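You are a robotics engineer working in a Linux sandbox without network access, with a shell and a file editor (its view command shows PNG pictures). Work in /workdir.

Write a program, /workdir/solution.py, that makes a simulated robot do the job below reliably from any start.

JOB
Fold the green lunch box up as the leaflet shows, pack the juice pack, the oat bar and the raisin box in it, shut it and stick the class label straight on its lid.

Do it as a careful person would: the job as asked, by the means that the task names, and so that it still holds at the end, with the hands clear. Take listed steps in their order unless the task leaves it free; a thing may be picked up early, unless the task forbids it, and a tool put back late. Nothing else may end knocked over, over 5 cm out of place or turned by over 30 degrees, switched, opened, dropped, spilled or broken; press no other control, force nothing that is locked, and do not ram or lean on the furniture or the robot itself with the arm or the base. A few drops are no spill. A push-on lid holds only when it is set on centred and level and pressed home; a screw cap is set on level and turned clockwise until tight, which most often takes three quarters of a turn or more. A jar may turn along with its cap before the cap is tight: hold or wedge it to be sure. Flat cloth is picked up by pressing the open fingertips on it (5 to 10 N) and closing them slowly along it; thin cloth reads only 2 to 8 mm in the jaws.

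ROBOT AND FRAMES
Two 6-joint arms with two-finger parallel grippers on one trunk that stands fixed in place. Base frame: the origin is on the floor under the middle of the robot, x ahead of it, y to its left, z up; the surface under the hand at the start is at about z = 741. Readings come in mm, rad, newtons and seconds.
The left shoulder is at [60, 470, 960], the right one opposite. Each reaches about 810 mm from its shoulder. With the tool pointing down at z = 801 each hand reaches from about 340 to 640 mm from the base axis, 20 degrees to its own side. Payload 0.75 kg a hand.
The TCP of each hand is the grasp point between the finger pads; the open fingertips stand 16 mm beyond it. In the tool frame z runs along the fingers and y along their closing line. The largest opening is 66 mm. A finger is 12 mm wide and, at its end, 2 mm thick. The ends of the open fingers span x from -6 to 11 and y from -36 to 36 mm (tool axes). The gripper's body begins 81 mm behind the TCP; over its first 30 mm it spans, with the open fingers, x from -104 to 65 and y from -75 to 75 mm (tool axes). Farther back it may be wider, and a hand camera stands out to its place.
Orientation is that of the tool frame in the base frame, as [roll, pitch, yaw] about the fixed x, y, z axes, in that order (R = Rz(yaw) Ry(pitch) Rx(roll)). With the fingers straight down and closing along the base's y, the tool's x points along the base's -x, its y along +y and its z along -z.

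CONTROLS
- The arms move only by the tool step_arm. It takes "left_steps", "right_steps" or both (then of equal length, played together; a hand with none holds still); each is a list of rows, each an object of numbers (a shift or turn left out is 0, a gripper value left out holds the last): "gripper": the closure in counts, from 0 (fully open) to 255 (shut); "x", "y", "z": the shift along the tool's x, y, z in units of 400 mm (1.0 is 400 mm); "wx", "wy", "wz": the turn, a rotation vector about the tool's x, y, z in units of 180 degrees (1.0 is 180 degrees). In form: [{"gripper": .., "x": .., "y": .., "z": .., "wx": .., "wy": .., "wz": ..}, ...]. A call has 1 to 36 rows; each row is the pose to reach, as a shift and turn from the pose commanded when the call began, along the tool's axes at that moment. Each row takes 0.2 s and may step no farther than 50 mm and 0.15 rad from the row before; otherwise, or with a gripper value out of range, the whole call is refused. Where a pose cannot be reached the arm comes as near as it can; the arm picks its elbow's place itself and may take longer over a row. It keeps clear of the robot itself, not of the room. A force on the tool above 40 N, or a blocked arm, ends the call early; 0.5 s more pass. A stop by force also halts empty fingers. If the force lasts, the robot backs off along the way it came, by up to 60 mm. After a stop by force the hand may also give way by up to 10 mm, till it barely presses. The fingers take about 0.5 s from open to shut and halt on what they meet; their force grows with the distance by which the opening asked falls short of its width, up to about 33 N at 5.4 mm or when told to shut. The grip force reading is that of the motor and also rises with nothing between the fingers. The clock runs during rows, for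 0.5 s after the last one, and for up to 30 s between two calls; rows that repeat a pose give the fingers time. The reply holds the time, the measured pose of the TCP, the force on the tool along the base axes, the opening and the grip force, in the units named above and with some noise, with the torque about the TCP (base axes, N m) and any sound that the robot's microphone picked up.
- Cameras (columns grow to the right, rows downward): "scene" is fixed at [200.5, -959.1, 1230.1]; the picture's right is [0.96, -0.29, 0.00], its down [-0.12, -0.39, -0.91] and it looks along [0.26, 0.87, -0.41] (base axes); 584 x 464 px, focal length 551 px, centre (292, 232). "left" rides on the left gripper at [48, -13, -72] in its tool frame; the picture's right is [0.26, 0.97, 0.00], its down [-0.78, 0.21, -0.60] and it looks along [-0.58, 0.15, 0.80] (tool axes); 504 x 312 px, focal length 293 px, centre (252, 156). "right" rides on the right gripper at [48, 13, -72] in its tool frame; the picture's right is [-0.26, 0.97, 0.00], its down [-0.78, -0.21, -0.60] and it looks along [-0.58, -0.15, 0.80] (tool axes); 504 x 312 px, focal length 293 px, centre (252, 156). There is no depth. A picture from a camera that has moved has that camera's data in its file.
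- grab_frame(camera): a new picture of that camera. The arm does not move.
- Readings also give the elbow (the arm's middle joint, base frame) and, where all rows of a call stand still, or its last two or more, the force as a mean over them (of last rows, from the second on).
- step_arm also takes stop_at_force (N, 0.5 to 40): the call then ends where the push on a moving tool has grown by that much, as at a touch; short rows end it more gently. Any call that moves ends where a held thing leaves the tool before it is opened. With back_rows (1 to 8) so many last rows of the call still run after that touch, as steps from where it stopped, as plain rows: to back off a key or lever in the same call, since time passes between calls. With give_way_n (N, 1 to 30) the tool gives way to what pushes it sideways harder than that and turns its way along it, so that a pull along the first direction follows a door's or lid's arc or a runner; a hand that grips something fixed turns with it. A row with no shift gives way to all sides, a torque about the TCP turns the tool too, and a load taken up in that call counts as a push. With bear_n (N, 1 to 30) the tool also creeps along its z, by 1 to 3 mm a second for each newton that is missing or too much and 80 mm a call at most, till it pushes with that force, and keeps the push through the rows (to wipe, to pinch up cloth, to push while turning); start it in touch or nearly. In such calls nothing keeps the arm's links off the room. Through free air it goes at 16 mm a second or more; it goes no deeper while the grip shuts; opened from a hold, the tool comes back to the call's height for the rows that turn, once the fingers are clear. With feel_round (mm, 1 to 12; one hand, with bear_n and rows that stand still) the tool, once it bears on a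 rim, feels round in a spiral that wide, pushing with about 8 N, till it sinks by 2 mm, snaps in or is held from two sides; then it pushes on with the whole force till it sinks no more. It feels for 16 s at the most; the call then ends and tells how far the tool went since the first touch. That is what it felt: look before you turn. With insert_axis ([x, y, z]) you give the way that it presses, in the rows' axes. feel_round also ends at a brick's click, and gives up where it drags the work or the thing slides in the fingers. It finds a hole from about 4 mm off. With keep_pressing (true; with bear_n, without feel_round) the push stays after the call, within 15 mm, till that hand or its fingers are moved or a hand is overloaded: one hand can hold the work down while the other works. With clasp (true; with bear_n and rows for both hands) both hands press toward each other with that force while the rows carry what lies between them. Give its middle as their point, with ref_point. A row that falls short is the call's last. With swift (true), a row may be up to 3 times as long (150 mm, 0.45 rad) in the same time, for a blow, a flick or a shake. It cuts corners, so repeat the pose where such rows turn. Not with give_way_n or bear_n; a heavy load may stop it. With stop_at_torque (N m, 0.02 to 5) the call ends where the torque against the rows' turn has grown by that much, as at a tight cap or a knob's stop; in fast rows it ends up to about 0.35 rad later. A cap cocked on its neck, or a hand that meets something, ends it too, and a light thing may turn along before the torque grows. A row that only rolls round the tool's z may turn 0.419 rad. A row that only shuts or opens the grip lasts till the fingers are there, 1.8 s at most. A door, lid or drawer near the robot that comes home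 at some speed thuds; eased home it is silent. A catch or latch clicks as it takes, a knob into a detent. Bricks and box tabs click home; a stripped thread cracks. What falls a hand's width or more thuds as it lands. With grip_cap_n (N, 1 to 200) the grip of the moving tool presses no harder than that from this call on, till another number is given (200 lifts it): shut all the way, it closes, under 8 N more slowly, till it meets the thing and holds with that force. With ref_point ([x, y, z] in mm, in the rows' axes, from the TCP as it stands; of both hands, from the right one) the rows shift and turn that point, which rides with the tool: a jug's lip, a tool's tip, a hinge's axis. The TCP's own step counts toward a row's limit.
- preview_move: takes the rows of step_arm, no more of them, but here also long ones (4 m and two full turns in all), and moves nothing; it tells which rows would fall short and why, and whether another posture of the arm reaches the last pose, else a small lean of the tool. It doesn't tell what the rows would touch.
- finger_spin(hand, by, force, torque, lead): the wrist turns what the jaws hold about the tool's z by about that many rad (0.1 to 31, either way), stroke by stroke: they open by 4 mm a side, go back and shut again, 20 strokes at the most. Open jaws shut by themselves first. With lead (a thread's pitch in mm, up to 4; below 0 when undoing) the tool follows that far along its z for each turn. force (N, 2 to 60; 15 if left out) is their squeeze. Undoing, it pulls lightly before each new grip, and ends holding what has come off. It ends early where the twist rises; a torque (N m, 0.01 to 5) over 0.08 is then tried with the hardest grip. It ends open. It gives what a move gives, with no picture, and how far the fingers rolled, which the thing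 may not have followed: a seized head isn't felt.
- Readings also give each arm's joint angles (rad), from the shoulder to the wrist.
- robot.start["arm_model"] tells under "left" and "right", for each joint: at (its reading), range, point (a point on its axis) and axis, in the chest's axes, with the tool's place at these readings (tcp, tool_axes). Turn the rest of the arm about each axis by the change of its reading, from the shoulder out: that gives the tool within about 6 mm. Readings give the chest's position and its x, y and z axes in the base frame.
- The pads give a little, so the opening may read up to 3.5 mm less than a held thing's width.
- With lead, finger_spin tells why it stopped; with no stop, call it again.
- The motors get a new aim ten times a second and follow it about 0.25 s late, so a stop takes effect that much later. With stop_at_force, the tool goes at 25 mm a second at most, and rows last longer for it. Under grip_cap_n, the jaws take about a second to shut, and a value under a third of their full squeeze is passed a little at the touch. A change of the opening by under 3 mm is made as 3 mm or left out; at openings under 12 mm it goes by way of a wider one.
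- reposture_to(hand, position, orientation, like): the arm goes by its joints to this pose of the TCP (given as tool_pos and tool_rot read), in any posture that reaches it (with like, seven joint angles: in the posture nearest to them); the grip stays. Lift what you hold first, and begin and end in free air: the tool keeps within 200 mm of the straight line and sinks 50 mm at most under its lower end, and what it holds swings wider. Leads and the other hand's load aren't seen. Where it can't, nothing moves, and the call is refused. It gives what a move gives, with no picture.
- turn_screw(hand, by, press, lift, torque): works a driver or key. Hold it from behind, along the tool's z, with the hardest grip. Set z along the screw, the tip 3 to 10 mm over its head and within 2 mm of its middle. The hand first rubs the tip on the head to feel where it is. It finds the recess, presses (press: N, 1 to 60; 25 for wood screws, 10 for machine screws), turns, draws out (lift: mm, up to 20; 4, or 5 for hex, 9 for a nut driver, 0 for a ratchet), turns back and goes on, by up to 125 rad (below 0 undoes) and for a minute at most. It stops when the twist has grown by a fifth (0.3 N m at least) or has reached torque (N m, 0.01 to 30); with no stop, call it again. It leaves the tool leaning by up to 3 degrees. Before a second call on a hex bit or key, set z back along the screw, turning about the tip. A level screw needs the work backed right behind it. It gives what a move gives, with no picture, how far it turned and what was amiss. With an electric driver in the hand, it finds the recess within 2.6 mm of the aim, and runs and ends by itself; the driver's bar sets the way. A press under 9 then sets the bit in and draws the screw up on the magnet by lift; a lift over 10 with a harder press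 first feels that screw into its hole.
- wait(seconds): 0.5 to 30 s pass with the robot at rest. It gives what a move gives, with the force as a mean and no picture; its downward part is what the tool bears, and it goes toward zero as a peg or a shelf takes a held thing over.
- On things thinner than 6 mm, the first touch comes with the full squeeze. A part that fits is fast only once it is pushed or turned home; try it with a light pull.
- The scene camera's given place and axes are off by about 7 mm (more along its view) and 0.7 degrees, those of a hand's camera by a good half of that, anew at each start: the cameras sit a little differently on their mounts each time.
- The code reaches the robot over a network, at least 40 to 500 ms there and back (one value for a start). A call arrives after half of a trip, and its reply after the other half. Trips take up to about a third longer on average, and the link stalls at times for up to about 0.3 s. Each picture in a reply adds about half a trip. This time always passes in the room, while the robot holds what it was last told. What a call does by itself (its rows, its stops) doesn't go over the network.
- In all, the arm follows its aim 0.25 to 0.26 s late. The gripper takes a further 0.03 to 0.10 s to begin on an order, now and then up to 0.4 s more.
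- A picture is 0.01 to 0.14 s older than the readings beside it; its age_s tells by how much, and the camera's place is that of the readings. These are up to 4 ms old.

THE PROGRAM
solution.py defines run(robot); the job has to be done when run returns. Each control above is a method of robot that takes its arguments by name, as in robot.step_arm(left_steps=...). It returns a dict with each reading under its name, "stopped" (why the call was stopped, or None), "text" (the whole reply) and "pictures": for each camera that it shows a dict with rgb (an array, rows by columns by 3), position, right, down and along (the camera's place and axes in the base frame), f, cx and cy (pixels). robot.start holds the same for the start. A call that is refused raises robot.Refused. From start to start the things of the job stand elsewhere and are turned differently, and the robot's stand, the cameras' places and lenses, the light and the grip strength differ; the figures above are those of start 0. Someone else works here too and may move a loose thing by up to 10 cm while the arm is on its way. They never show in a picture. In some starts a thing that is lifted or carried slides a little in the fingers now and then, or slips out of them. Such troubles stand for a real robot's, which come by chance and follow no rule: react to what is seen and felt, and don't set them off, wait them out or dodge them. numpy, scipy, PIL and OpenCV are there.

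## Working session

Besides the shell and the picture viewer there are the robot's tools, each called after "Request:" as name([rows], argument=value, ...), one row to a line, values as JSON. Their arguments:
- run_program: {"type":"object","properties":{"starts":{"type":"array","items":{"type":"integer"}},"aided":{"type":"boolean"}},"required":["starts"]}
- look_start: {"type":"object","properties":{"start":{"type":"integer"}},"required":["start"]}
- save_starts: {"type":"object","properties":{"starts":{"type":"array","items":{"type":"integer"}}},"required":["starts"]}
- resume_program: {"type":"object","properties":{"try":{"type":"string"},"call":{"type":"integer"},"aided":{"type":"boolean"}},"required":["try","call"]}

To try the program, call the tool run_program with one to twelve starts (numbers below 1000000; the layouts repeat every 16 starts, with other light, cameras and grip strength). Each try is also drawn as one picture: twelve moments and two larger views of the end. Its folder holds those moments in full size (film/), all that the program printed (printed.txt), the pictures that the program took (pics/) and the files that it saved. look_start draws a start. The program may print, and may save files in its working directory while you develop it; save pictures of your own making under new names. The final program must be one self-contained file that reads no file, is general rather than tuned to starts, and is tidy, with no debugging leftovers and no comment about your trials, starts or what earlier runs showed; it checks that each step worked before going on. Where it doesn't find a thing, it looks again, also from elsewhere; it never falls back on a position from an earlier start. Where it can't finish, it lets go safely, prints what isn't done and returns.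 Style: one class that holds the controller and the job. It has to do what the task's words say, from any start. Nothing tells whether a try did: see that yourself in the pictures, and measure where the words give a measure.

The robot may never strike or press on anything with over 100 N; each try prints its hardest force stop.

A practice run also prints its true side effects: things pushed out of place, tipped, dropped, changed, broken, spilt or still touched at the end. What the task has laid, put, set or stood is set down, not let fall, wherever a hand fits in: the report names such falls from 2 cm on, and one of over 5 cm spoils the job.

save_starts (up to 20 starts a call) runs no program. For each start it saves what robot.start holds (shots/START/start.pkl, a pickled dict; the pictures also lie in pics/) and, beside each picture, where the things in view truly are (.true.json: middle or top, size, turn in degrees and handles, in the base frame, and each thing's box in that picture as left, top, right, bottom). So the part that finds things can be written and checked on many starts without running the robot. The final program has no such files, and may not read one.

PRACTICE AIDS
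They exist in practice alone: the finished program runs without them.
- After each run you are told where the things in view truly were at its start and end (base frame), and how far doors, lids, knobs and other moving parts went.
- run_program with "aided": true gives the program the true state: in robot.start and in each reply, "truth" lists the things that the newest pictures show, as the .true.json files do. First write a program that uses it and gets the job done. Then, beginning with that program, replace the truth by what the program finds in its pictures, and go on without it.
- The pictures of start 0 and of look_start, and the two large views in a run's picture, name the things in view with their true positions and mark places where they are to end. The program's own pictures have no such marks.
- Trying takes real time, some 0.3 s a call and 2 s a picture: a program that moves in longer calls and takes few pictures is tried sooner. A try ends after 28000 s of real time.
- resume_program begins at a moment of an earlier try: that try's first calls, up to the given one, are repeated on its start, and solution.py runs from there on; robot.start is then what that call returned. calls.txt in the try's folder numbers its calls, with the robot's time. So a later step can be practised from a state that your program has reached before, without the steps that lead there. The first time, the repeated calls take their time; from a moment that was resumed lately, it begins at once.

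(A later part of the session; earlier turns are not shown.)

```bash
cd /workdir; dev/show.sh . 12 4 0.7 100 | cut -c1-210
```

```text
sync [ 0.8  2.  -4.8] [ 0.5 -0.3  2.1 -0.   1.3  0.5]
sync [ 1.1 -0.7 -4. ] [-0.3 -0.3  2.1  0.   1.4 -0.3]
r 12.6 aim [ 70.  -52.3  -4. ] err [-4.1  1.7  8.3] F [ 5. -5. 16.] w 59.6 2.9 | [-2.6  3.6  0.5] -81.0 0 
r 14.3 aim [ 70.  -53.8  -4. ] err [-4.   3.8  8.6] F [ 3. -4. 11.] w 56.8 0.1 | [-2.6  3.6  0.5] -81.0 0 fw=0.5
r 15.6 aim [ 70.  -55.3  -4. ] err [-4.1  5.2  9.2] F [ 2. -4. 11.] w 56.4 0.0 | [-2.6  3.6  0.5] -81.0 0 fw=0.5
r 17.4 aim [ 70.  -53.3  -4. ] err [-4.3  3.7  8.5] F [-6.  5. -0.] w 65.6 0.0 | [-2.6  3.6  0.5] -81.0 0 fw=0.5
   BOX [-2.6  3.6  0.5] -81.0 0 fw=0.5 low=0.1
r 25.3 aim [ 70.  -52.3  -4. ] err [-1.5  1.1  8.3] F [10. -9. 18.] w 61.6 6.6 | [-1.7  2.3  0.5] -82.0 0 fw=0.5
r 26.5 aim [ 70.  -53.8  -4. ] err [-1.6  2.6  8.9] F [ 6. -6. 13.] w 60.8 7.1 | [-1.7  2.3  0.5] -82.0 0 fw=19.0
r 27.8 aim [ 70.  -55.3  -4. ] err [-2.5  3.2  9. ] F [ 4. -6. 13.] w 55.6 0.1 | [-1.7  2.3  0.5] -82.0 0 fw=5.1
r 29.8 aim [ 70.  -53.3  -4. ] err [-3.7  3.2  8.6] F [-5.  4.  0.] w 65.6 0.0 | [-2.3  4.4  0.5] -82.0 0 fw=5.1
   BOX [-2.3  4.4  0.5] -82.0 0 fw=5.1 low=0.2
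r 38.3 aim [ 70.  -52.1  -4. ] err [-2.4  2.1  8.4] F [ 9. -9. 17.] w 61.2 4.7 | [-2.7  2.4  0.5] -82.0 0 fw=5.3
r 39.7 aim [ 70.  -53.6  -4. ] err [-2.6  3.7  9.2] F [ 7. -8. 16.] w 60.0 5.5 | [-2.6  3.4  0.5] -82.0 0 fw=29.3
r 41.7 aim [ 70.  -55.1  -4. ] err [-3.4  2.9  9. ] F [ 6. -9. 12.] w 54.4 0.0 | [-3.4  4.5  0.5] -82.0 0 fw=15.0
r 43.5 aim [ 70.  -53.1  -4. ] err [-4.4  2.6  8.6] F [-6.  5.  3.] w 65.6 0.1 | [-4.1  6.6  0.5] -82.0 0 fw=15.0
   BOX [-3.1  6.5  0.5] -82.0 0 fw=15.0 low=0.1
r 52.0 aim [ 70. -51.  -4.] err [-1.2  2.   8.4] F [  8. -10.  16.] w 60.8 2.5 | [-1.   0.1  0.5] -82.0 0 fw=15.4
r 53.5 aim [ 70.  -52.5  -4. ] err [-1.8  3.4  9.2] F [ 6. -7. 13.] w 58.8 3.1 | [-0.9  1.1  0.5] -83.0 0 fw=40.8
r 55.5 aim [ 70. -54.  -4.] err [-1.8  2.5  9.4] F [ 7. -7. 12.] w 53.6 0.1 | [-1.4  4.2  0.5] -82.0 0 fw=55.9
r 57.3 aim [ 70. -52.  -4.] err [-3.   2.6  8.7] F [-5.  5.  3.] w 65.6 0.2 | [-2.1  6.4  0.5] -82.0 0 fw=27.4
   BOX [-2.1  6.4  0.5] -82.0 0 fw=27.4 row=0.1
r 66.2 aim [ 70. -51.  -4.] err [-0.9  2.3  8.2] F [ 8. -9. 16.] w 55.6 0.1 | [-1.1 -0.9  0.5] -82.0 0 fw=27.7
r 67.7 aim [ 70.  -52.5  -4. ] err [-1.6  3.4  9. ] F [ 7. -7. 13.] w 52.8 1.4 | [-2.   0.3  0.5] -82.0 0 fw=53.0
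r 69.6 aim [ 70. -54.  -4.] err [-2.   2.5  9.9] F [  8. -12.  12.] w 48.0 4.0 | [-2.6  3.4  0.5] -82.0 0 fw=69.9
r 71.5 aim [ 70. -52.  -4.] err [-3.8  3.9  8.7] F [-7.  7.  0.] w 65.6 0.0 | [-4.1  6.6  0.5] -82.0 0 fw=34.0
   BOX [-3.1  6.5  0.5] -82.0 0 fw=34.0
r 78.0 aim [ 70.  -64.2  34.3] err [-0.2 -3.7  0.2] F [ 7. -9.  2.] w 65.6 0.5 | [-2.6 31.7  6.5] -79.0 3 bw=1.2 fw=34.0
r 79.6 aim [  70.  -111.5    9.3] err [-1.3  4.1  3.4] F [-1.  2.  5.] w 65.6 0.1 | [-2.6 31.7  0.5] -79.0 0 fw=22.7
   BOX [-1.1 28.4  0.5] -79.0 0 fw=25.3
l 85.1 aim [-120.    0.   10.] err [0.4 0.5 2.4] F [-2. -2.  4.] w 0.0 26.1 | [0.  0.  0.5] -79.0 0 fw=25.3
l 86.3 aim [-120.    0.   -5.] err [ 4.1  1.1 10.1] F [-8. -6. 16.] w 0.0 26.6 | [3.3 1.4 0.5] -79.0 0 fw=25.3
   BOX [3.3 1.4 0.5] -79.0 0 fw=25.3 llw=0.1 lwt=0.1
r 91.0 aim [ 70.  -64.2  38.2] err [ 0.7 -4.5 -1.7] F [  9. -11.   1.] w 66.0 0.9 | [ 1.5 13.   1.5] -75.0 0 fw=58.2
r 93.5 aim [  70.  -113.6    9.8] err [-1.1  1.4  1.3] F [-1.  2.  2.] w 65.6 0.0 | [ 0.5 13.1  0.5] -74.0 0 fw=33.9
   BOX [ 0.5 13.1  0.5] -74.0 0 fw=30.6 lbe=0.4 llw=0.4 lwt=0.1
r 99.2 aim [ 70.  -54.   35.2] err [ 1.5 -3.1 -1. ] F [  8. -15.   3.] w 66.0 1.5 | [-0.8 19.   1.5] -67.0 0 fw=60.1
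r 101.6 aim [  70.  -107.9   14.2] err [-0.6  1.3  1.8] F [-6. 11. -5.] w 65.6 0.1 | [-0.5 19.9  0.5] -66.0 0 fw=34.1
   BOX [-0.5 19.9  0.5] -66.0 0 fw=34.1 lbe=0.4 llw=0.4 lwt=0.1
r 107.3 aim [ 70.  -54.   35.2] err [ 2.1 -2.9 -1. ] F [  7. -18.   1.] w 66.0 1.2 | [-1.7 18.3  1.5] -59.0 0 fw=62.0
r 130.3 aim [  70.  -107.9   14.2] err [-1.4  2.   1.6] F [-6. 13. -5.] w 65.6 0.0 | [-1.8 20.5  0.5] -58.0 0 fw=34.1
   BOX [-1.8 20.5  0.5] -58.0 0 fw=34.1 lbe=0.4 llw=0.4 lwt=0.1
```

```bash
cd /workdir; grep -n "7[0-9]\.[0-9]" runs/019_start11/calls.txt | cut -c1-120 | head; cat dev/lib0.py dev/lib1.py dev/lib2.py > solution.py; cat >> solution.py <<'E'
def run(robot):
    b=C(robot) if 'left_tool_pos' in robot.start else None
    if b is None: robot.start.update(robot.wait(seconds=.5)); b=C(robot)
    b.frame([376.8,-28.1,734.5],-81.1); h='right'
    b.sync('right',[350,-150,900],Rz(90)@DOWN); b.sync('left',[300,300,1000]); b.reframe('scene',h)
    fw=lambda:b.truth['front wall']['now']
    try:
        T=tool([.7,0,-1],[0,-1,0]); b.tips('left',[([-80,30,120],T,40),([-80,30,10],T)]); b.tips('left',[([-80,30,-8],T)],v=5); b.reframe('scene')
        for a,w in ((80,0),(90,0),(90,20),(90,0),(105,0),(120,0),(135,0),(150,0),(170,0)):
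            rake(b,h,(70,-54,0),[0,-1,0],58.7,1,fw(),a,w)
    finally: b.save()
E
```

```text
45:45 71.5 s step_arm
46:46 73.1 s step_arm
47:47 73.2 s grab_frame
48:48 75.1 s step_arm
49:49 78.0 s step_arm
50:50 79.6 s step_arm
```

Request:
resume_program(try="019_start11", call=46, aided=true)

```text
start 11: the program crashed; ended at 137 s after 29 calls; force stops 0; side effects: lunch box is still touched; picture: runs/020_start11/film.png
truly, at the start (base frame, mm): green lunch box middle [377.0, -28.0, 735.0], turned -81.0 degrees; juice pack middle [428.0, -304.0, 749.0], turned -70.0 degrees; green lunch box inside top [381.0, -27.0, 737.0], turned -81.0 degrees; oat bar middle [562.0, -238.0, 742.0], turned -161.0 degrees; raisin box middle [548.0, -399.0, 743.0], turned 58.0 degrees; class label middle [521.0, 297.0, 809.0], turned -50.0 degrees; green lunch box left outer wall middle [357.0, 98.0, 735.0], turned to -0.0 degrees (shut 90.0, open 0.0); green lunch box left wall top middle [352.0, 130.0, 735.0], turned to 0.0 degrees (shut 90.0, open 0.0); green lunch box left inner wall middle [347.0, 161.0, 735.0], turned to 0.0 degrees (shut 90.0, open 0.0); green lunch box left front ear middle [278.0, 77.0, 735.0], turned to -0.0 degrees (shut 90.0, open 0.0); green lunch box right inner wall middle [406.0, -217.0, 735.0], turned to 0.0 degrees (shut 90.0, open 0.0); green lunch box left back ear middle [439.0, 102.0, 735.0], turned to 0.0 degrees (shut 90.0, open 0.0); green lunch box right wall top middle [401.0, -186.0, 735.0], turned to 0.0 degrees (shut 90.0, open 0.0); green lunch box front wall middle [295.0, -41.0, 735.0], turned to 0.0 degrees (shut 90.0, open 0.0); green lunch box right outer wall middle [396.0, -154.0, 735.0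], turned to -0.0 degrees (shut 90.0, open 0.0); green lunch box right front ear middle [314.0, -158.0, 735.0], turned to -0.0 degrees (shut 90.0, open 0.0)
truly, at the end (base frame, mm): green lunch box middle [462.0, 1.0, 735.0], turned -49.0 degrees; juice pack middle [428.0, -304.0, 749.0], turned -70.0 degrees; green lunch box inside top [465.0, 4.0, 737.0], turned -49.0 degrees; oat bar middle [586.0, -236.0, 742.0], turned 167.0 degrees; raisin box middle [548.0, -399.0, 743.0], turned 58.0 degrees; class label middle [521.0, 297.0, 809.0], turned -50.0 degrees; green lunch box right front ear middle [483.0, -139.0, 751.0], turned to 0.0 degrees (shut 90.0, open 0.0); green lunch box left outer wall middle [378.0, 97.0, 735.0], turned to 0.0 degrees (shut 90.0, open 0.0); green lunch box front wall middle [404.0, -50.0, 751.0], turned to 34.2 degrees (shut 90.0, open 0.0); green lunch box left back ear middle [445.0, 144.0, 735.0], turned to 0.0 degrees (shut 90.0, open 0.0); green lunch box left wall top middle [357.0, 121.0, 735.0], turned to 0.0 degrees (shut 90.0, open 0.0); green lunch box back wall middle [525.0, 56.0, 735.0], turned to 0.0 degrees (shut 90.0, open 0.0); green lunch box right outer wall middle [547.0, -94.0, 735.0], turned to 0.0 degrees (shut 90.0, open 0.0); green lunch box left front ear middle [326.0, 39.0, 751.0], turned to 0.0 degrees (shut 90.0, open 0.0); green lunch box left inner wall middle [335.0, 145.0, 735.0], turned to 0.0 degrees (shut 90.0, open 0.0); green lunch box right wall top middle [568.0, -119.0, 735.0], turned to -0.0 degrees (shut 90.0, open 0.0)
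truly, parts that move: green lunch box left outer wall turns from 90 (shut) to 0 (open) degrees: -0 at the start, -0 to 0.2 on the way, 0 at the end; green lunch box left wall top turns from 90 (shut) to 0 (open) degrees: 0 at the start, 0 to 0 on the way, 0 at the end; green lunch box left inner wall turns from 90 (shut) to 0 (open) degrees: 0 at the start, 0 to 0 on the way, 0 at the end; green lunch box left front ear turns from 90 (shut) to 0 (open) degrees: -0 at the start, -0 to -0 on the way, 0 at the end; green lunch box right inner wall turns from 90 (shut) to 0 (open) degrees: 0 at the start, 0 to 0 on the way, 0 at the end; green lunch box left back ear turns from 90 (shut) to 0 (open) degrees: 0 at the start, 0 to 0 on the way, 0 at the end; green lunch box right wall top turns from 90 (shut) to 0 (open) degrees: 0 at the start, 0 to 0 on the way, -0 at the end; green lunch box front wall turns from 90 (shut) to 0 (open) degrees: 0 at the start, 0 to 69.9 on the way, 34.2 at the end
Traceback (most recent call last):
  File "solution.py", line 187, in run
    rake(b,h,(70,-54,0),[0,-1,0],58.7,1,fw(),a,w)
    ~~~~^^^^^^^^^^^^^^^^^^^^^^^^^^^^^^^^^^^^^^^^^
  File "solution.py", line 174, in rake
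    b.tips(h,[(P(t)-out*1.5,T) for t in np.linspace(th0,th1,10)],side=flip,v=8)
    ~~~~~~^^^^^^^^^^^^^^^^^^^^^^^^^^^^^^^^^^^^^^^^^^^^^^^^^^^^^^^^^^^^^^^^^^^^^
  File "solution.py", line 109, in tips
    if q2 is None or abs(q2-q).max()>1.2: raise RuntimeError(f'unreachable {pi} {q} {q2}')
                                          ^^^^^^^^^^^^^^^^^^^^^^^^^^^^^^^^^^^^^^^^^^^^^^^^
RuntimeError: unreachable [498.3 -56.9 791. ] [ 0.8  1.2  0.5  0.   1.5 -1.5] None
```

```bash
cd /workdir; dev/show.sh . 12 4 0.7 100 | cut -c1-210
```

```text
sync [ -2.4  -5.7 -17.6] [ 0.8  0.4  1.7 -0.   1.1 -0.7]
sync [-3.4  3.6 -4.7] [-0.6 -0.2  2.  -0.   1.4 -0.6]
   BOX [-13.   27.5   0.5] -82.0 0 fw=34.0
l 80.5 aim [-80.  30.  10.] err [0.  0.  1.4] F [-4. -4.  4.] w 39.2 0.0 | [0.  0.  0.5] -82.0 0 fw=34.0
l 82.0 aim [-80.  30.  -8.] err [ 5.3  2.9 13.1] F [-9. -6. 17.] w 39.2 1.3 | [4.4 2.4 0.5] -82.0 0 fw=33.9
   BOX [4.4 2.4 0.5] -82.0 0 fw=33.9
r 87.3 aim [ 70.  -64.2  34.3] err [-1.1 -6.2 -2. ] F [ 7. -9.  2.] w 66.0 0.6 | [ 2.8 12.7  0.5] -75.0 0 fw=53.8
r 89.1 aim [  70.  -111.6    9.2] err [-0.8  2.2  0.4] F [-0.  1.  4.] w 65.6 0.2 | [ 2.8 12.7  0.5] -75.0 0 fw=29.9
   BOX [ 2.8 12.7  0.5] -75.0 0 fw=25.2
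r 94.8 aim [ 70.  -54.   39.2] err [-1.1 -6.5 -1.5] F [  8. -13.   2.] w 66.0 0.9 | [ 0.7 14.3  0.5] -67.0 0 fw=62.5
r 97.5 aim [  70.  -107.9   18.2] err [-1.4  0.3  2.2] F [-3.  5. -5.] w 65.6 0.0 | [ 0.7 14.3  0.5] -67.0 0 fw=34.1
   BOX [ 0.7 14.3  0.5] -67.0 0 fw=34.1
r 103.4 aim [ 70.  -54.   35.2] err [ 0.8 -3.5 -1.1] F [  6. -15.   2.] w 66.0 1.0 | [ 1.4 13.5  0.5] -60.0 0 fw=66.3
r 126.4 aim [  70.  -107.9   14.2] err [-1.1  0.8  1.2] F [-5. 12. -5.] w 65.6 0.0 | [ 1.3 15.8  0.5] -59.0 0 fw=34.6
   BOX [ 1.3 15.8  0.5] -59.0 0 fw=34.6
r 132.1 aim [ 70.  -54.   35.2] err [ 2.8 -2.7 -1.1] F [  5. -17.   1.] w 66.0 1.4 | [ 0.  17.5  0.5] -49.0 0 fw=59.7
r 134.6 aim [  70.  -107.9   14.2] err [-0.7  1.3  1.7] F [-3. 13. -4.] w 65.6 0.0 | [ 0.  17.5  0.5] -49.0 0 fw=34.2
   BOX [ 0.  17.5  0.5] -49.0 0 fw=34.2
```

```bash
cd /workdir; python3 - <<'E'
import pickle
for e in pickle.load(open('runs/020_start11/log.pkl','rb')): L=e['L']; print(L['t'],L['left_tool_pos'],L['left_contact_force'],L['left_torque'])
E
```

```text
75.3 [296.6, 303.6, 995.3] [-3.7, 4.2, -1.2] [0.16, 0.19, -0.01]
75.3 [296.6, 303.6, 995.3] [-3.7, 4.2, -1.2] [0.16, 0.19, -0.01]
82.0 [430.9, 80.6, 755.3] [-7.5, 7.7, 16.7] [-0.09, 0.41, -0.29]
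90.2 [433.5, 79.5, 755.6] [-3.4, 3.0, 12.8] [-0.17, 0.24, -0.06]
98.5 [435.1, 80.5, 755.5] [-2.3, 2.2, 12.6] [-0.13, 0.2, -0.03]
127.5 [436.6, 81.3, 755.4] [-0.6, 2.5, 12.2] [-0.15, 0.22, -0.07]
135.6 [437.8, 82.2, 755.5] [-1.0, 3.2, 11.8] [-0.16, 0.23, -0.04]
```

View /workdir/runs/020_start11/film.png

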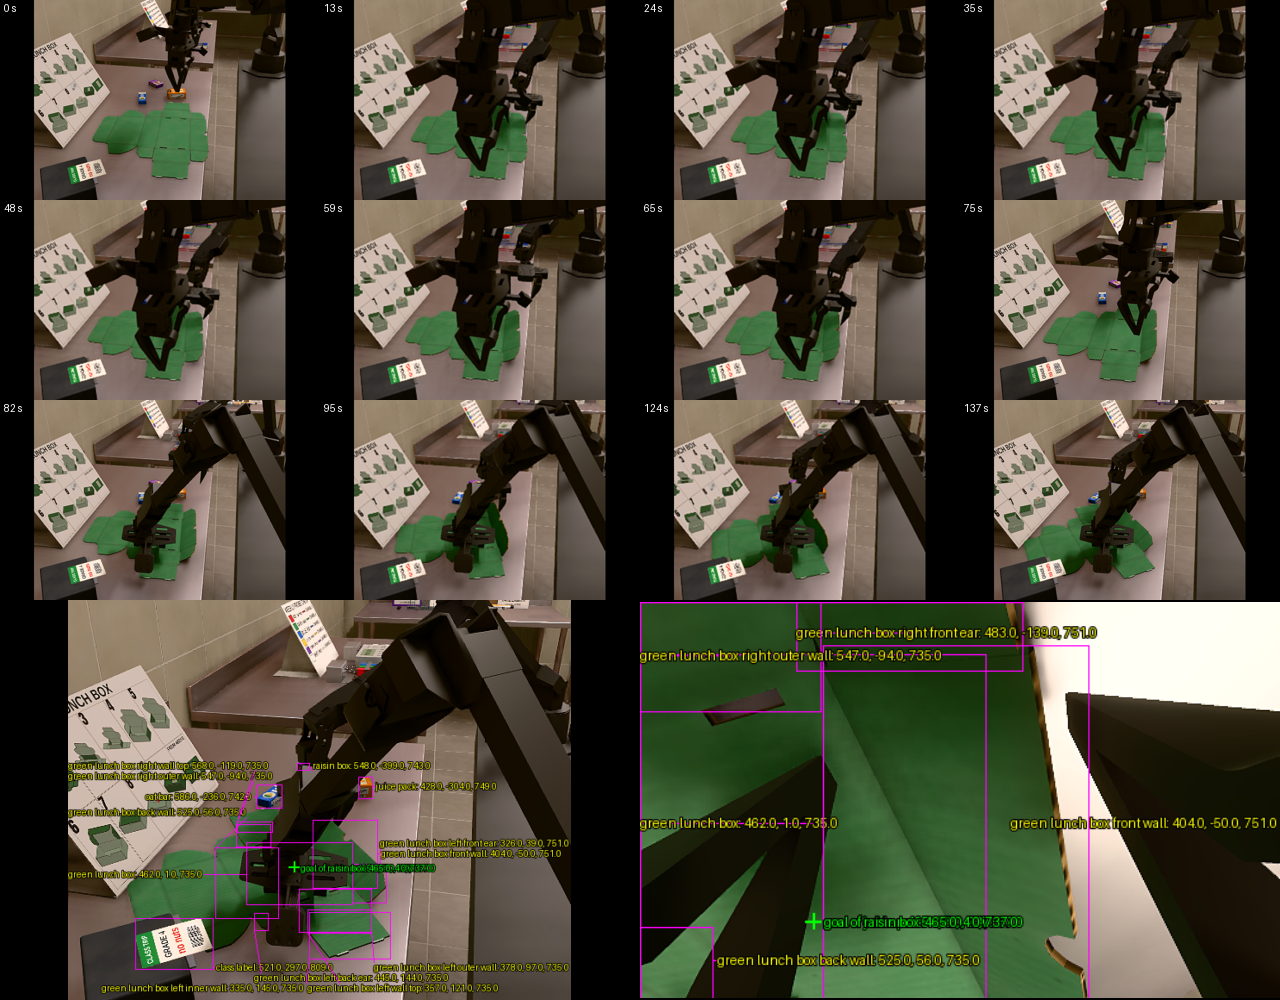

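```bash
cd /workdir; cat dev/lib0.py dev/lib1.py dev/lib2.py > solution.py; cat >> solution.py <<'E'
def run(robot):
    b=C(robot)
    b.frame([376.8,-28.1,734.5],-81.1); h='right'
    b.sync('right',[350,-150,900],Rz(90)@DOWN); b.reframe('scene',h)
    fw=lambda:b.truth['front wall']['now']
    try:
        for a,w in ((90,0),(90,20),(90,0),(105,0),(120,0),(135,0),(145,0)):
            fold(b,h,(70,-54,0),[0,-1,0],-1,max(60,fw()),a,wait=w,psi=-38,back=30 if a<100 else 40,s=30)
    finally: b.save()
E
```

```text
(no output)
```

Request:
resume_program(try="019_start11", call=46, aided=true)

```text
start 11: the program crashed; ended at 75 s after 3 calls; force stops 0; side effects: none; picture: runs/021_start11/film.png
truly, at the start (base frame, mm): green lunch box middle [377.0, -28.0, 735.0], turned -81.0 degrees; juice pack middle [428.0, -304.0, 749.0], turned -70.0 degrees; green lunch box inside top [381.0, -27.0, 737.0], turned -81.0 degrees; oat bar middle [562.0, -238.0, 742.0], turned -161.0 degrees; raisin box middle [548.0, -399.0, 743.0], turned 58.0 degrees; class label middle [521.0, 297.0, 809.0], turned -50.0 degrees; green lunch box left outer wall middle [357.0, 98.0, 735.0], turned to -0.0 degrees (shut 90.0, open 0.0); green lunch box left wall top middle [352.0, 130.0, 735.0], turned to 0.0 degrees (shut 90.0, open 0.0); green lunch box left inner wall middle [347.0, 161.0, 735.0], turned to 0.0 degrees (shut 90.0, open 0.0); green lunch box left front ear middle [278.0, 77.0, 735.0], turned to -0.0 degrees (shut 90.0, open 0.0); green lunch box right inner wall middle [406.0, -217.0, 735.0], turned to 0.0 degrees (shut 90.0, open 0.0); green lunch box left back ear middle [439.0, 102.0, 735.0], turned to 0.0 degrees (shut 90.0, open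 0.0); green lunch box right wall top middle [401.0, -186.0, 735.0], turned to 0.0 degrees (shut 90.0, open 0.0); green lunch box front wall middle [295.0, -41.0, 735.0], turned to 0.0 degrees (shut 90.0, open 0.0); green lunch box right outer wall middle [396.0, -154.0, 735.0], turned to -0.0 degrees (shut 90.0, open 0.0); green lunch box right front ear middle [314.0, -158.0, 735.0], turned to -0.0 degrees (shut 90.0, open 0.0)
truly, at the end (base frame, mm): green lunch box middle [402.0, -11.0, 735.0], turned -82.0 degrees; green lunch box inside top [406.0, -10.0, 737.0], turned -82.0 degrees; oat bar middle [562.0, -238.0, 742.0], turned -161.0 degrees; class label middle [521.0, 297.0, 809.0], turned -50.0 degrees; green lunch box right front ear middle [342.0, -139.0, 751.0], turned to 0.0 degrees (shut 90.0, open 0.0); green lunch box right outer wall middle [420.0, -137.0, 735.0], turned to 0.0 degrees (shut 90.0, open 0.0); green lunch box right wall top middle [424.0, -169.0, 735.0], turned to -0.0 degrees (shut 90.0, open 0.0); green lunch box right inner wall middle [429.0, -200.0, 735.0], turned to 0.0 degrees (shut 90.0, open 0.0); green lunch box front wall middle [325.0, -22.0, 751.0], turned to 34.0 degrees (shut 90.0, open 0.0); green lunch box right back ear middle [499.0, -117.0, 735.0], turned to 0.0 degrees (shut 90.0, open 0.0); green lunch box back wall middle [484.0, 1.0, 735.0], turned to -0.0 degrees (shut 90.0, open 0.0); green lunch box right lid wing middle [580.0, -94.0, 735.0], turned to 0.0 degrees (shut 90.0, open 0.0); green lunch box left front ear middle [309.0, 96.0, 751.0], turned to 0.0 degrees (shut 90.0, open 0.0); green lunch box lid middle [564.0, 13.0, 735.0], turned to 0.0 degrees (shut 90.0, open 0.0); green lunch box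 left outer wall middle [384.0, 116.0, 735.0], turned to 0.0 degrees (shut 90.0, open 0.0); green lunch box left back ear middle [466.0, 118.0, 735.0], turned to 0.0 degrees (shut 90.0, open 0.0)
truly, parts that move: green lunch box left outer wall turns from 90 (shut) to 0 (open) degrees: -0 at the start, -0 to -0 on the way, 0 at the end; green lunch box left wall top turns from 90 (shut) to 0 (open) degrees: 0 at the start, 0 to 0 on the way, 0 at the end; green lunch box left inner wall turns from 90 (shut) to 0 (open) degrees: 0 at the start, 0 to 0 on the way, 0 at the end; green lunch box left front ear turns from 90 (shut) to 0 (open) degrees: -0 at the start, -0 to -0 on the way, 0 at the end; green lunch box right inner wall turns from 90 (shut) to 0 (open) degrees: 0 at the start, 0 to 0 on the way, 0 at the end; green lunch box left back ear turns from 90 (shut) to 0 (open) degrees: 0 at the start, 0 to 0 on the way, 0 at the end; green lunch box right wall top turns from 90 (shut) to 0 (open) degrees: 0 at the start, 0 to 0 on the way, -0 at the end; green lunch box front wall turns from 90 (shut) to 0 (open) degrees: 0 at the start, 0 to 34 on the way, 34 at the end
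Traceback (most recent call last):
  File "solution.py", line 185, in run
    fold(b,h,(70,-54,0),[0,-1,0],-1,max(60,fw()),a,wait=w,psi=-38,back=30 if a<100 else 40,s=30)
    ~~~~^^^^^^^^^^^^^^^^^^^^^^^^^^^^^^^^^^^^^^^^^^^^^^^^^^^^^^^^^^^^^^^^^^^^^^^^^^^^^^^^^^^^^^^^
  File "solution.py", line 165, in fold
    quiet(b.tips,h,[P(a0,75)+(66,)]); quiet(b.tips,h,[P(a0,s)],v=10); b.tips(h,[P(a0,s)+(0,)],hold=3)
    ~~~~~^^^^^^^^^^^^^^^^^^^^^^^^^^^
  File "solution.py", line 145, in quiet
    try: return f(*a,**k)
                ~^^^^^^^^
  File "solution.py", line 109, in tips
    if q2 is None or abs(q2-q).max()>1.2: raise RuntimeError(f'unreachable {pi} {q} {q2}')
                                          ^^^^^^^^^^^^^^^^^^^^^^^^^^^^^^^^^^^^^^^^^^^^^^^^
RuntimeError: unreachable [ 318.3 -108.1  821.8] [ 0.9  0.3  2.2  1.3  0.1 -2.2] None
```

```bash
cd /workdir; dev/show.sh . 12 4 0.7 100 | cut -c1-250
```

```text
sync [ -2.1  -4.9 -16.6] [ 0.8  0.4  1.7 -0.   1.1 -0.7]
   BOX [-13.   27.5   0.5] -82.0 0 fw=34.0
```

```bash
cd /workdir; sed -i 's/wait=0,back=20):/wait=0,back=20,shift=(0,0,0)):/; s/    p,R=P(a0,s); b.tips/    c+=shift; b.tips/' dev/lib2.py; cat dev/lib0.py dev/lib1.py dev/lib2.py > solution.py; cat >> solution.py <<'E'
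def run(robot):
    b=C(robot)
    b.frame([376.8,-28.1,734.5],-81.1); h='right'
    b.sync('right',[350,-150,900],Rz(90)@DOWN); b.reframe('scene',h)
    fw=lambda:b.truth['front wall']['now']
    try:
        for a,w in ((90,0),(90,20),(90,0),(105,0),(120,0),(135,0),(145,0)):
            fold(b,h,(80,-54,0),[0,-1,0],-1,min(90,fw()+26),a,wait=w,psi=0,back=30 if a<100 else 40,s=30,shift=(30,-55,0) if a==105 else 0)
    finally: b.save()
E
```

```text
(no output)
```

Request:
resume_program(try="019_start11", call=46, aided=true)

```text
start 11: the program crashed; ended at 144 s after 39 calls; force stops 0; side effects: lunch box front is still touched; picture: runs/022_start11/film.png
truly, at the start (base frame, mm): green lunch box middle [377.0, -28.0, 735.0], turned -81.0 degrees; juice pack middle [428.0, -304.0, 749.0], turned -70.0 degrees; green lunch box inside top [381.0, -27.0, 737.0], turned -81.0 degrees; oat bar middle [562.0, -238.0, 742.0], turned -161.0 degrees; raisin box middle [548.0, -399.0, 743.0], turned 58.0 degrees; class label middle [521.0, 297.0, 809.0], turned -50.0 degrees; green lunch box left outer wall middle [357.0, 98.0, 735.0], turned to -0.0 degrees (shut 90.0, open 0.0); green lunch box left wall top middle [352.0, 130.0, 735.0], turned to 0.0 degrees (shut 90.0, open 0.0); green lunch box left inner wall middle [347.0, 161.0, 735.0], turned to 0.0 degrees (shut 90.0, open 0.0); green lunch box left front ear middle [278.0, 77.0, 735.0], turned to -0.0 degrees (shut 90.0, open 0.0); green lunch box right inner wall middle [406.0, -217.0, 735.0], turned to 0.0 degrees (shut 90.0, open 0.0); green lunch box left back ear middle [439.0, 102.0, 735.0], turned to 0.0 degrees (shut 90.0, open 0.0); green lunch box right wall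 top middle [401.0, -186.0, 735.0], turned to 0.0 degrees (shut 90.0, open 0.0); green lunch box front wall middle [295.0, -41.0, 735.0], turned to 0.0 degrees (shut 90.0, open 0.0); green lunch box right outer wall middle [396.0, -154.0, 735.0], turned to -0.0 degrees (shut 90.0, open 0.0); green lunch box right front ear middle [314.0, -158.0, 735.0], turned to -0.0 degrees (shut 90.0, open 0.0)
truly, at the end (base frame, mm): green lunch box middle [456.0, -27.0, 735.0], turned -72.0 degrees; oat bar middle [591.0, -239.0, 742.0], turned 160.0 degrees; class label middle [521.0, 297.0, 809.0], turned -50.0 degrees; green lunch box right front ear middle [435.0, -159.0, 762.0], turned to 0.0 degrees (shut 90.0, open 0.0); green lunch box front wall middle [398.0, -46.0, 763.0], turned to 76.5 degrees (shut 90.0, open 0.0); green lunch box right outer wall middle [495.0, -148.0, 735.0], turned to 0.0 degrees (shut 90.0, open 0.0); green lunch box right inner wall middle [515.0, -209.0, 735.0], turned to 0.0 degrees (shut 90.0, open 0.0); green lunch box right back ear middle [570.0, -115.0, 735.0], turned to 0.5 degrees (shut 90.0, open 0.0); green lunch box back wall middle [535.0, -1.0, 735.0], turned to 0.0 degrees (shut 90.0, open 0.0); green lunch box left front ear middle [362.0, 67.0, 762.0], turned to 0.0 degrees (shut 90.0, open 0.0); green lunch box left outer wall middle [416.0, 94.0, 735.0], turned to 0.0 degrees (shut 90.0, open 0.0); green lunch box right lid wing middle [646.0, -79.0, 735.0], turned to 0.4 degrees (shut 90.0, open 0.0); green lunch box lid middle [612.0, 24.0, 735.0], turned to -0.0 degrees (shut 90.0, open 0.0); green lunch box left back ear middle [497.0, 111.0, 735.0], turned to 0.2 degrees (shut 90.0, open 0.0); green lunch box left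 wall top middle [406.0, 125.0, 735.0], turned to 0.0 degrees (shut 90.0, open 0.0); green lunch box left inner wall middle [397.0, 155.0, 735.0], turned to -0.0 degrees (shut 90.0, open 0.0)
truly, parts that move: green lunch box left outer wall turns from 90 (shut) to 0 (open) degrees: -0 at the start, -0 to 0.2 on the way, 0 at the end; green lunch box left wall top turns from 90 (shut) to 0 (open) degrees: 0 at the start, 0 to 0 on the way, 0 at the end; green lunch box left inner wall turns from 90 (shut) to 0 (open) degrees: 0 at the start, 0 to 0 on the way, -0 at the end; green lunch box left front ear turns from 90 (shut) to 0 (open) degrees: -0 at the start, -0 to -0 on the way, 0 at the end; green lunch box right inner wall turns from 90 (shut) to 0 (open) degrees: 0 at the start, 0 to 0 on the way, 0 at the end; green lunch box left back ear turns from 90 (shut) to 0 (open) degrees: 0 at the start, 0 to 0.2 on the way, 0.2 at the end; green lunch box right wall top turns from 90 (shut) to 0 (open) degrees: 0 at the start, 0 to 0 on the way, -0 at the end; green lunch box front wall turns from 90 (shut) to 0 (open) degrees: 0 at the start, 0 to 102.3 on the way, 76.5 at the end
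Traceback (most recent call last):
  File "solution.py", line 185, in run
    fold(b,h,(80,-54,0),[0,-1,0],-1,min(90,fw()+26),a,wait=w,psi=0,back=30 if a<100 else 40,s=30,shift=(30,-55,0) if a==105 else 0)
    ~~~~^^^^^^^^^^^^^^^^^^^^^^^^^^^^^^^^^^^^^^^^^^^^^^^^^^^^^^^^^^^^^^^^^^^^^^^^^^^^^^^^^^^^^^^^^^^^^^^^^^^^^^^^^^^^^^^^^^^^^^^^^^^
  File "solution.py", line 166, in fold
    c+=shift; b.tips(h,[(P(t,s)[0]-down*Z,P(t,s)[1]) for t in np.linspace(a0,a1,8)]); quiet(b.state,'scene')
              ~~~~~~^^^^^^^^^^^^^^^^^^^^^^^^^^^^^^^^^^^^^^^^^^^^^^^^^^^^^^^^^^^^^^^^
  File "solution.py", line 109, in tips
    if q2 is None or abs(q2-q).max()>1.2: raise RuntimeError(f'unreachable {pi} {q} {q2}')
                                          ^^^^^^^^^^^^^^^^^^^^^^^^^^^^^^^^^^^^^^^^^^^^^^^^
RuntimeError: unreachable [ 438.  -113.2  773.8] [ 0.7  1.2  0.6  0.2  1.7 -1.2] None
```

```bash
cd /workdir; dev/show.sh . 12 4 0.7 100 | cut -c1-250
```

```text
sync [ -2.1  -4.9 -16.6] [ 0.8  0.4  1.7 -0.   1.1 -0.7]
   BOX [-13.   27.5   0.5] -82.0 0 fw=34.0
r 79.8 aim [ 80.  -69.   27.5] err [-1.3  2.7  3. ] F [ 5. -4. 10.] w 5.2 33.2 | [-2.  21.5  0.5] -81.0 0 fw=42.1
r 82.1 aim [ 80.  -54.   29.5] err [-1.9  8.3 14.7] F [ 6. -5. 18.] w 4.4 32.7 | [-2.  21.5  0.5] -81.0 0 fw=74.2
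r 84.5 aim [ 80.  -69.   27.5] err [-1.   0.5  1.3] F [-7.  6. -5.] w 60.4 0.0 | [-2.1 35.6  0.5] -80.0 0 fw=36.2
   BOX [-2.1 35.6  0.5] -80.0 0 fw=36.2 lbe=0.1 l=0.1 rbe=0.3 rlw=0.1 row=0.4
r 90.3 aim [ 80. -68.  28.] err [-1.1  0.1 -0.1] F [ 4. -3.  3.] w 2.0 32.9 | [ 1.  -0.2  0.5] -79.0 0 fw=61.1
r 92.5 aim [ 80.  -54.   29.5] err [-1.2 -0.6  1.7] F [ 7. -8.  3.] w 2.0 33.0 | [0.2 1.  1.5] -79.0 0 fw=88.3
r 115.6 aim [ 80.  -69.   27.5] err [-0.6  0.1  1.9] F [-7.  6. -6.] w 59.6 0.1 | [-0.2 16.3  0.5] -78.0 0 fw=51.2
   BOX [-0.2 16.3  0.5] -78.0 0 fw=51.2 lbe=0.2 low=0.1 l=0.1 rbe=0.4 rlw=0.1 row=0.4
r 121.5 aim [ 80.  -60.6  30.8] err [-1.7  1.7  1.6] F [ 2. -2.  4.] w 2.0 33.3 | [-1.3  3.4  0.5] -77.0 0 fw=75.7
r 123.7 aim [ 80.  -54.   29.5] err [-1.4  1.4  3.8] F [ 4. -6.  4.] w 2.0 33.1 | [-1.3  3.4  0.5] -77.0 0 fw=88.3
r 126.2 aim [ 80.  -69.   27.5] err [-0.9 -0.3  1.2] F [-7.  7. -6.] w 60.0 0.1 | [-2.5 16.9  0.5] -75.0 0 fw=51.2
   BOX [-2.5 16.9  0.5] -75.0 0 fw=51.2 lbe=0.2 low=0.1 l=0.1 rbe=0.4 rlw=0.1 row=0.3
r 132.5 aim [ 80.  -60.6  30.8] err [-1.5  4.2  3.3] F [ 2. -2.  7.] w 2.0 32.8 | [-2.3  6.8  0.5] -75.0 0 fw=75.2
r 135.0 aim [ 110.  -101.2   28.5] err [-2.4  2.7  6.1] F [ 4. -7.  6.] w 2.0 33.0 | [ 26.5 -51.6   1.5] -74.0 0 fw=102.3 rbe=0.5 row=0.5
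r 137.8 aim [ 110.  -121.7   28.7] err [-1.8  0.4  1.8] F [-6.  6. -6.] w 59.6 0.1 | [ 27.6 -32.2   0.5] -73.0 0 fw=54.1 rbe=0.5
   BOX [ 27.6 -32.2   0.5] -73.0 0 bw=0.1 fw=54.1 lbe=0.2 rbe=0.5 rlw=0.4 row=0.3
r 143.7 aim [ 80.  -59.2  31.1] err [-1.4  7.1  5.8] F [ 1. -2.  6.] w 2.0 32.9 | [ 0.3 11.4  0.5] -72.0 0 fw=76.5 rbe=0.5
```

```bash
cd /workdir; python3 - <<'E'
s=open('dev/lib2.py').read()
s=s.replace("    b.tips(h,[P(a1-back,s)+(60,)],hold=3); quiet(b.tips,h,[P(a1-back,90)]); b.reframe(h)","    b.tips(h,[P(t,s) for t in np.linspace(a1,a1-back,5)]); b.tips(h,[P(a1-back,s)+(40,)],hold=3); quiet(b.tips,h,[P(a1-back,90)]); b.reframe(h)")
open('dev/lib2.py','w').write(s)
E
grep -n "11[0-9]\.[0-9]" runs/022_start11/calls.txt | cut -c1-120 | head; cat dev/lib0.py dev/lib1.py dev/lib2.py > solution.py; cat >> solution.py <<'E'
def run(robot):
    b=C(robot)
    b.frame([376.8,-28.1,734.5],-81.1); h='right'
    b.sync('right',[350,-150,900],Rz(90)@DOWN); b.reframe('scene',h)
    fw=lambda:b.truth['front wall']['now']
    try:
        for a in (90,105,120,132,144):
            fold(b,h,(80,-54,0),[0,-1,0],-1,min(90,fw()+24),a,psi=0,back=30 if a<100 else 40,s=38,shift=b.Rb.T@(A(400,-75,734.5)-b.cb),down=0)
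    finally: b.save()
E
```

```text
63:63 113.3 s wait
64:64 115.6 s step_arm
65:65 116.6 s step_arm
66:66 116.7 s grab_frame
67:67 118.0 s step_arm
68:68 119.7 s step_arm
```

Request:
resume_program(try="019_start11", call=46, aided=true)

```text
start 11: the program crashed; ended at 134 s after 42 calls; force stops 0; side effects: lunch box front is still touched; picture: runs/023_start11/film.png
truly, at the start (base frame, mm): green lunch box middle [377.0, -28.0, 735.0], turned -81.0 degrees; juice pack middle [428.0, -304.0, 749.0], turned -70.0 degrees; green lunch box inside top [381.0, -27.0, 737.0], turned -81.0 degrees; oat bar middle [562.0, -238.0, 742.0], turned -161.0 degrees; raisin box middle [548.0, -399.0, 743.0], turned 58.0 degrees; class label middle [521.0, 297.0, 809.0], turned -50.0 degrees; green lunch box left outer wall middle [357.0, 98.0, 735.0], turned to -0.0 degrees (shut 90.0, open 0.0); green lunch box left wall top middle [352.0, 130.0, 735.0], turned to 0.0 degrees (shut 90.0, open 0.0); green lunch box left inner wall middle [347.0, 161.0, 735.0], turned to 0.0 degrees (shut 90.0, open 0.0); green lunch box left front ear middle [278.0, 77.0, 735.0], turned to -0.0 degrees (shut 90.0, open 0.0); green lunch box right inner wall middle [406.0, -217.0, 735.0], turned to 0.0 degrees (shut 90.0, open 0.0); green lunch box left back ear middle [439.0, 102.0, 735.0], turned to 0.0 degrees (shut 90.0, open 0.0); green lunch box right wall top middle [401.0, -186.0, 735.0], turned to 0.0 degrees (shut 90.0, open 0.0); green lunch box front wall middle [295.0, -41.0, 735.0], turned to 0.0 degrees (shut 90.0, open 0.0); green lunch box right outer wall middle [396.0, -154.0, 735.0], turned to -0.0 degrees (shut 90.0, open 0.0); green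 lunch box right front ear middle [314.0, -158.0, 735.0], turned to -0.0 degrees (shut 90.0, open 0.0)
truly, at the end (base frame, mm): green lunch box middle [411.0, -75.0, 735.0], turned -78.0 degrees; oat bar middle [562.0, -238.0, 742.0], turned -161.0 degrees; class label middle [521.0, 297.0, 809.0], turned -50.0 degrees; green lunch box right front ear middle [380.0, -202.0, 763.0], turned to 0.0 degrees (shut 90.0, open 0.0); green lunch box front wall middle [356.0, -86.0, 764.0], turned to 86.4 degrees (shut 90.0, open 0.0); green lunch box right outer wall middle [437.0, -199.0, 735.0], turned to 0.0 degrees (shut 90.0, open 0.0); green lunch box back wall middle [492.0, -58.0, 735.0], turned to -0.0 degrees (shut 90.0, open 0.0); green lunch box left front ear middle [332.0, 30.0, 763.0], turned to 0.0 degrees (shut 90.0, open 0.0); green lunch box left outer wall middle [385.0, 50.0, 735.0], turned to 0.0 degrees (shut 90.0, open 0.0); green lunch box right lid wing middle [594.0, -147.0, 735.0], turned to 0.3 degrees (shut 90.0, open 0.0); green lunch box lid middle [572.0, -41.0, 735.0], turned to 0.0 degrees (shut 90.0, open 0.0); green lunch box left back ear middle [467.0, 58.0, 735.0], turned to 0.1 degrees (shut 90.0, open 0.0); green lunch box left wall top middle [379.0, 82.0, 735.0], turned to 0.0 degrees (shut 90.0, open 0.0); green lunch box left inner wall middle [372.0, 113.0, 735.0], turned to -0.0 degrees (shut 90.0, open 0.0); green lunch box left lid wing middle [551.0, 65.0, 735.0], turned to 0.2 degrees (shut 90.0, open 0.0); green lunch box tuck flap middle [648.0, -26.0, 735.0], turned to 0.0 degrees (shut 90.0, open 0.0)
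truly, parts that move: green lunch box left outer wall turns from 90 (shut) to 0 (open) degrees: -0 at the start, -0 to 0.1 on the way, 0 at the end; green lunch box left wall top turns from 90 (shut) to 0 (open) degrees: 0 at the start, 0 to 0 on the way, 0 at the end; green lunch box left inner wall turns from 90 (shut) to 0 (open) degrees: 0 at the start, 0 to 0 on the way, -0 at the end; green lunch box left front ear turns from 90 (shut) to 0 (open) degrees: -0 at the start, -0 to -0 on the way, 0 at the end; green lunch box right inner wall turns from 90 (shut) to 0 (open) degrees: 0 at the start, 0 to 0 on the way, 0 at the end; green lunch box left back ear turns from 90 (shut) to 0 (open) degrees: 0 at the start, 0 to 0.1 on the way, 0.1 at the end; green lunch box right wall top turns from 90 (shut) to 0 (open) degrees: 0 at the start, 0 to 0 on the way, 0 at the end; green lunch box front wall turns from 90 (shut) to 0 (open) degrees: 0 at the start, 0 to 130.6 on the way, 86.4 at the end
Traceback (most recent call last):
  File "solution.py", line 185, in run
    fold(b,h,(80,-54,0),[0,-1,0],-1,min(90,fw()+24),a,psi=0,back=30 if a<100 else 40,s=38,shift=b.Rb.T@(A(400,-75,734.5)-b.cb),down=0)
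    ~~~~^^^^^^^^^^^^^^^^^^^^^^^^^^^^^^^^^^^^^^^^^^^^^^^^^^^^^^^^^^^^^^^^^^^^^^^^^^^^^^^^^^^^^^^^^^^^^^^^^^^^^^^^^^^^^^^^^^^^^^^^^^^^^^
  File "solution.py", line 166, in fold
    c+=shift; b.tips(h,[(P(t,s)[0]-down*Z,P(t,s)[1]) for t in np.linspace(a0,a1,8)]); quiet(b.state,'scene')
              ~~~~~~^^^^^^^^^^^^^^^^^^^^^^^^^^^^^^^^^^^^^^^^^^^^^^^^^^^^^^^^^^^^^^^^
  File "solution.py", line 109, in tips
    if q2 is None or abs(q2-q).max()>1.2: raise RuntimeError(f'unreachable {pi} {q} {q2}')
                                          ^^^^^^^^^^^^^^^^^^^^^^^^^^^^^^^^^^^^^^^^^^^^^^^^
RuntimeError: unreachable [ 400.1 -153.9  773.3] [ 0.6  1.2  0.8  0.3  1.9 -1.1] None
```

```bash
cd /workdir; dev/show.sh . 12 4 0.7 100 | cut -c1-250
```

```text
sync [ -2.1  -4.9 -16.6] [ 0.8  0.4  1.7 -0.   1.1 -0.7]
   BOX [-13.   27.5   0.5] -82.0 0 fw=34.0
r 79.6 aim [ 80.  -74.1  33.7] err [-1.5  0.3  0.7] F [ 2. -3.  6.] w 4.0 33.2 | [-2.4 18.5  0.5] -81.0 0 fw=41.1
r 82.4 aim [143.1 -64.9  39.5] err [-8.   1.4 10.9] F [ 5. -9. 17.] w 3.6 32.7 | [52.9  2.7  0.5] -79.0 0 fw=74.5
r 85.1 aim [143.1 -83.9  34.4] err [-6.7  0.5  5.9] F [-1. -1. 12.] w 2.8 33.0 | [56.1  4.2  0.5] -81.0 0 fw=49.7
r 87.5 aim [143.1 -83.9  34.4] err [-6.2 -0.6  5.1] F [ 2. -1.  1.] w 40.0 0.0 | [56.1  4.2  0.5] -81.0 0 fw=37.9
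   BOX [56.1  4.2  0.5] -81.0 0 fw=37.9 lbe=0.1 rbe=0.2 rlw=0.2 row=0.1
r 92.9 aim [ 80.  -71.9  35. ] err [-0.2  1.1 -0.3] F [ 6. -5.  6.] w 4.4 33.4 | [-1.7 21.5  0.5] -80.0 0 fw=42.4
r 95.1 aim [ 86.7 -59.4  38.2] err [-3.2  7.4 13.4] F [ 2. -3. 16.] w 4.0 32.6 | [0.3 2.  0.5] -78.0 0 fw=89.1
r 97.8 aim [ 86.7 -85.3  35.9] err [-3.9  4.6  8.4] F [-5.  5.  2.] w 2.4 32.9 | [ 3.  -0.5  0.5] -81.0 0 fw=59.4
r 100.3 aim [ 86.7 -85.3  35.9] err [-4.1  5.3  9. ] F [-1.  1.  1.] w 40.4 0.0 | [ 2.  -0.3  0.5] -80.0 0 fw=44.6
   BOX [ 2.  -0.3  0.5] -80.0 0 fw=44.6 lbe=0.1 rbe=0.2 rlw=0.2
r 106.5 aim [ 80.  -67.9  36.9] err [-0.6  1.1  0.7] F [ 5. -5.  7.] w 5.2 33.1 | [-0.5 20.4  0.5] -79.0 0 fw=48.7
r 110.1 aim [ 84.5 -50.   34.4] err [-1.1  6.6 10.4] F [ 2. -4. 12.] w 2.4 32.7 | [ 5.5 -9.1  0.5] -79.0 0 fw=116.3
r 112.7 aim [ 84.5 -75.6  38.9] err [-2.2  3.9  9.7] F [-1.  2.  8.] w 2.4 32.7 | [ 4.9 -7.   0.5] -80.0 0 fw=79.7
r 114.8 aim [ 84.5 -75.6  38.9] err [-2.2  4.2 10.1] F [ 2. -0.  0.] w 40.4 0.0 | [ 4.9 -7.   0.5] -80.0 0 fw=60.7
   BOX [ 4.9 -7.   0.5] -80.0 0 fw=59.2 lbe=0.1 rbe=0.2 rlw=0.2
r 120.6 aim [ 80.  -58.5  39.2] err [-1.7  5.2  2.6] F [-2.  4.  6.] w 4.8 32.8 | [-1.6 19.6  0.5] -79.0 0 fw=66.1
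r 124.3 aim [ 79.6 -36.6  29.7] err [0.1 2.8 5.8] F [ 5. -9.  8.] w 2.4 32.9 | [ 0.8 -7.2  0.5] -79.0 0 fw=130.5
r 127.0 aim [ 79.6 -60.7  39.5] err [-1.1  2.7  6.1] F [-4.  6.  3.] w 2.4 32.8 | [-0.7 -3.9  0.5] -79.0 0 fw=92.2
r 129.0 aim [ 79.6 -60.7  39.5] err [-1.1  2.7  6.1] F [-0.  1. -0.] w 40.4 0.8 | [-0.7 -3.9  0.5] -79.0 0 fw=72.2
   BOX [-0.7 -3.9  0.5] -79.0 0 fw=68.2 lbe=0.1 rbe=0.3 rlw=0.3 row=0.1
r 134.4 aim [ 80.  -54.   39.5] err [0.2 2.5 2.4] F [ 4. -4.  6.] w 2.4 32.4 | [2.3 6.7 0.5] -78.0 0 fw=86.4
```

```bash
cd /workdir; ls runs/010_start11/pics | tr '\n' ' '; cat dev/hull.py; python3 dev/mont.py /tmp/m.png 4 0.9 0 $(ls runs/010_start11/pics/*right.png | tail -8)
```

```text
000_left.json 000_left.png 000_right.json 000_right.png 000_scene.json 000_scene.png 006_right.json 006_right.png 009_right.json 009_right.png 011_right.json 011_right.png 014_right.json 014_right.png 016_right.json 016_right.png 019_right.json 019_right.png 021_right.json 021_right.png 024_right.json 024_right.png 026_left.json 026_left.png 028_left.json 028_left.png 031_left.json 031_left.png 033_left.json 033_left.png 035_left.json 035_left.png 038_left.json 038_left.png 040_left.json 040_left.png import sys,glob; sys.path.insert(0,'/workdir/dev')
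from lib0 import *
log=pickle.load(open(glob.glob('/workdir/runs/010*/log.pkl')[0],'rb'))
dq={'left':np.radians([-0.75,0.22,-0.06,2.96,0.52,-1.52]),'right':np.radians([-0.08,-0.4,0.19,0.02,0.74,1.28])}
def true(L,h): return fk(h,ik(h,A(*L[h+'_tool_pos']),rpy(L[h+'_tool_rot']),joints(L,h))+dq[h])
V=[]
for e in log:
    if e['tag'] not in('hull','shut'): continue
    L=e['L'];p=e['pic'];pr,Rr=true(L,'right');pl,Rl=true(L,'left');Rm=rpy(L['right_tool_rot'])
    Rc=Rr@Rm.T@np.array([p['right'],p['down'],p['along']]).T;c=pr+Rr@(Rm.T@(p['position']-L['right_tool_pos'])+[0,3.9,0])
    V.append((p,Rl.T@Rc,Rl.T@(c-pl),e['tag']))
ims=[]
for tag,ax in (('hull',0),('hull',1),('shut',0)):
    p,Rc,c,_=max([v for v in V if v[3]==tag],key=lambda v:abs(v[2][ax])/np.linalg.norm(v[2][:2])+(v[2][ax]>0)*.02);print(c)
    K=np.array([[291,0,251.5],[0,291,155.5],[0,0,1]]);S=np.array([[1/2.5,0,-125],[0,1/2.5,-190],[0,0,1]])
    o=np.zeros(3);o[1]=33*np.sign(c[1])*ax
    im=cv2.warpPerspective(p['rgb'],K@Rc.T@np.c_[np.eye(3)[1-ax],[0,0,1],o-c]@S,(560,560),flags=cv2.WARP_INVERSE_MAP|cv2.INTER_CUBIC)
    im=(255*(im/255.)**.55).astype(np.uint8)
    for v in range(-120,81,20): x=int((v+125)*2.5);im[::4,x]=(0,255,255);cv2.putText(im,str(v),(x-10,555),0,.35,(0,0,255))
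    for v in range(-180,21,20): y=int((v+190)*2.5);im[y,::4]=(0,255,255);cv2.putText(im,str(v),(0,y),0,.35,(0,0,255))
    ims.append(im)
cv2.imwrite('/tmp/m.png',np.hstack(ims)[...,::-1])
```

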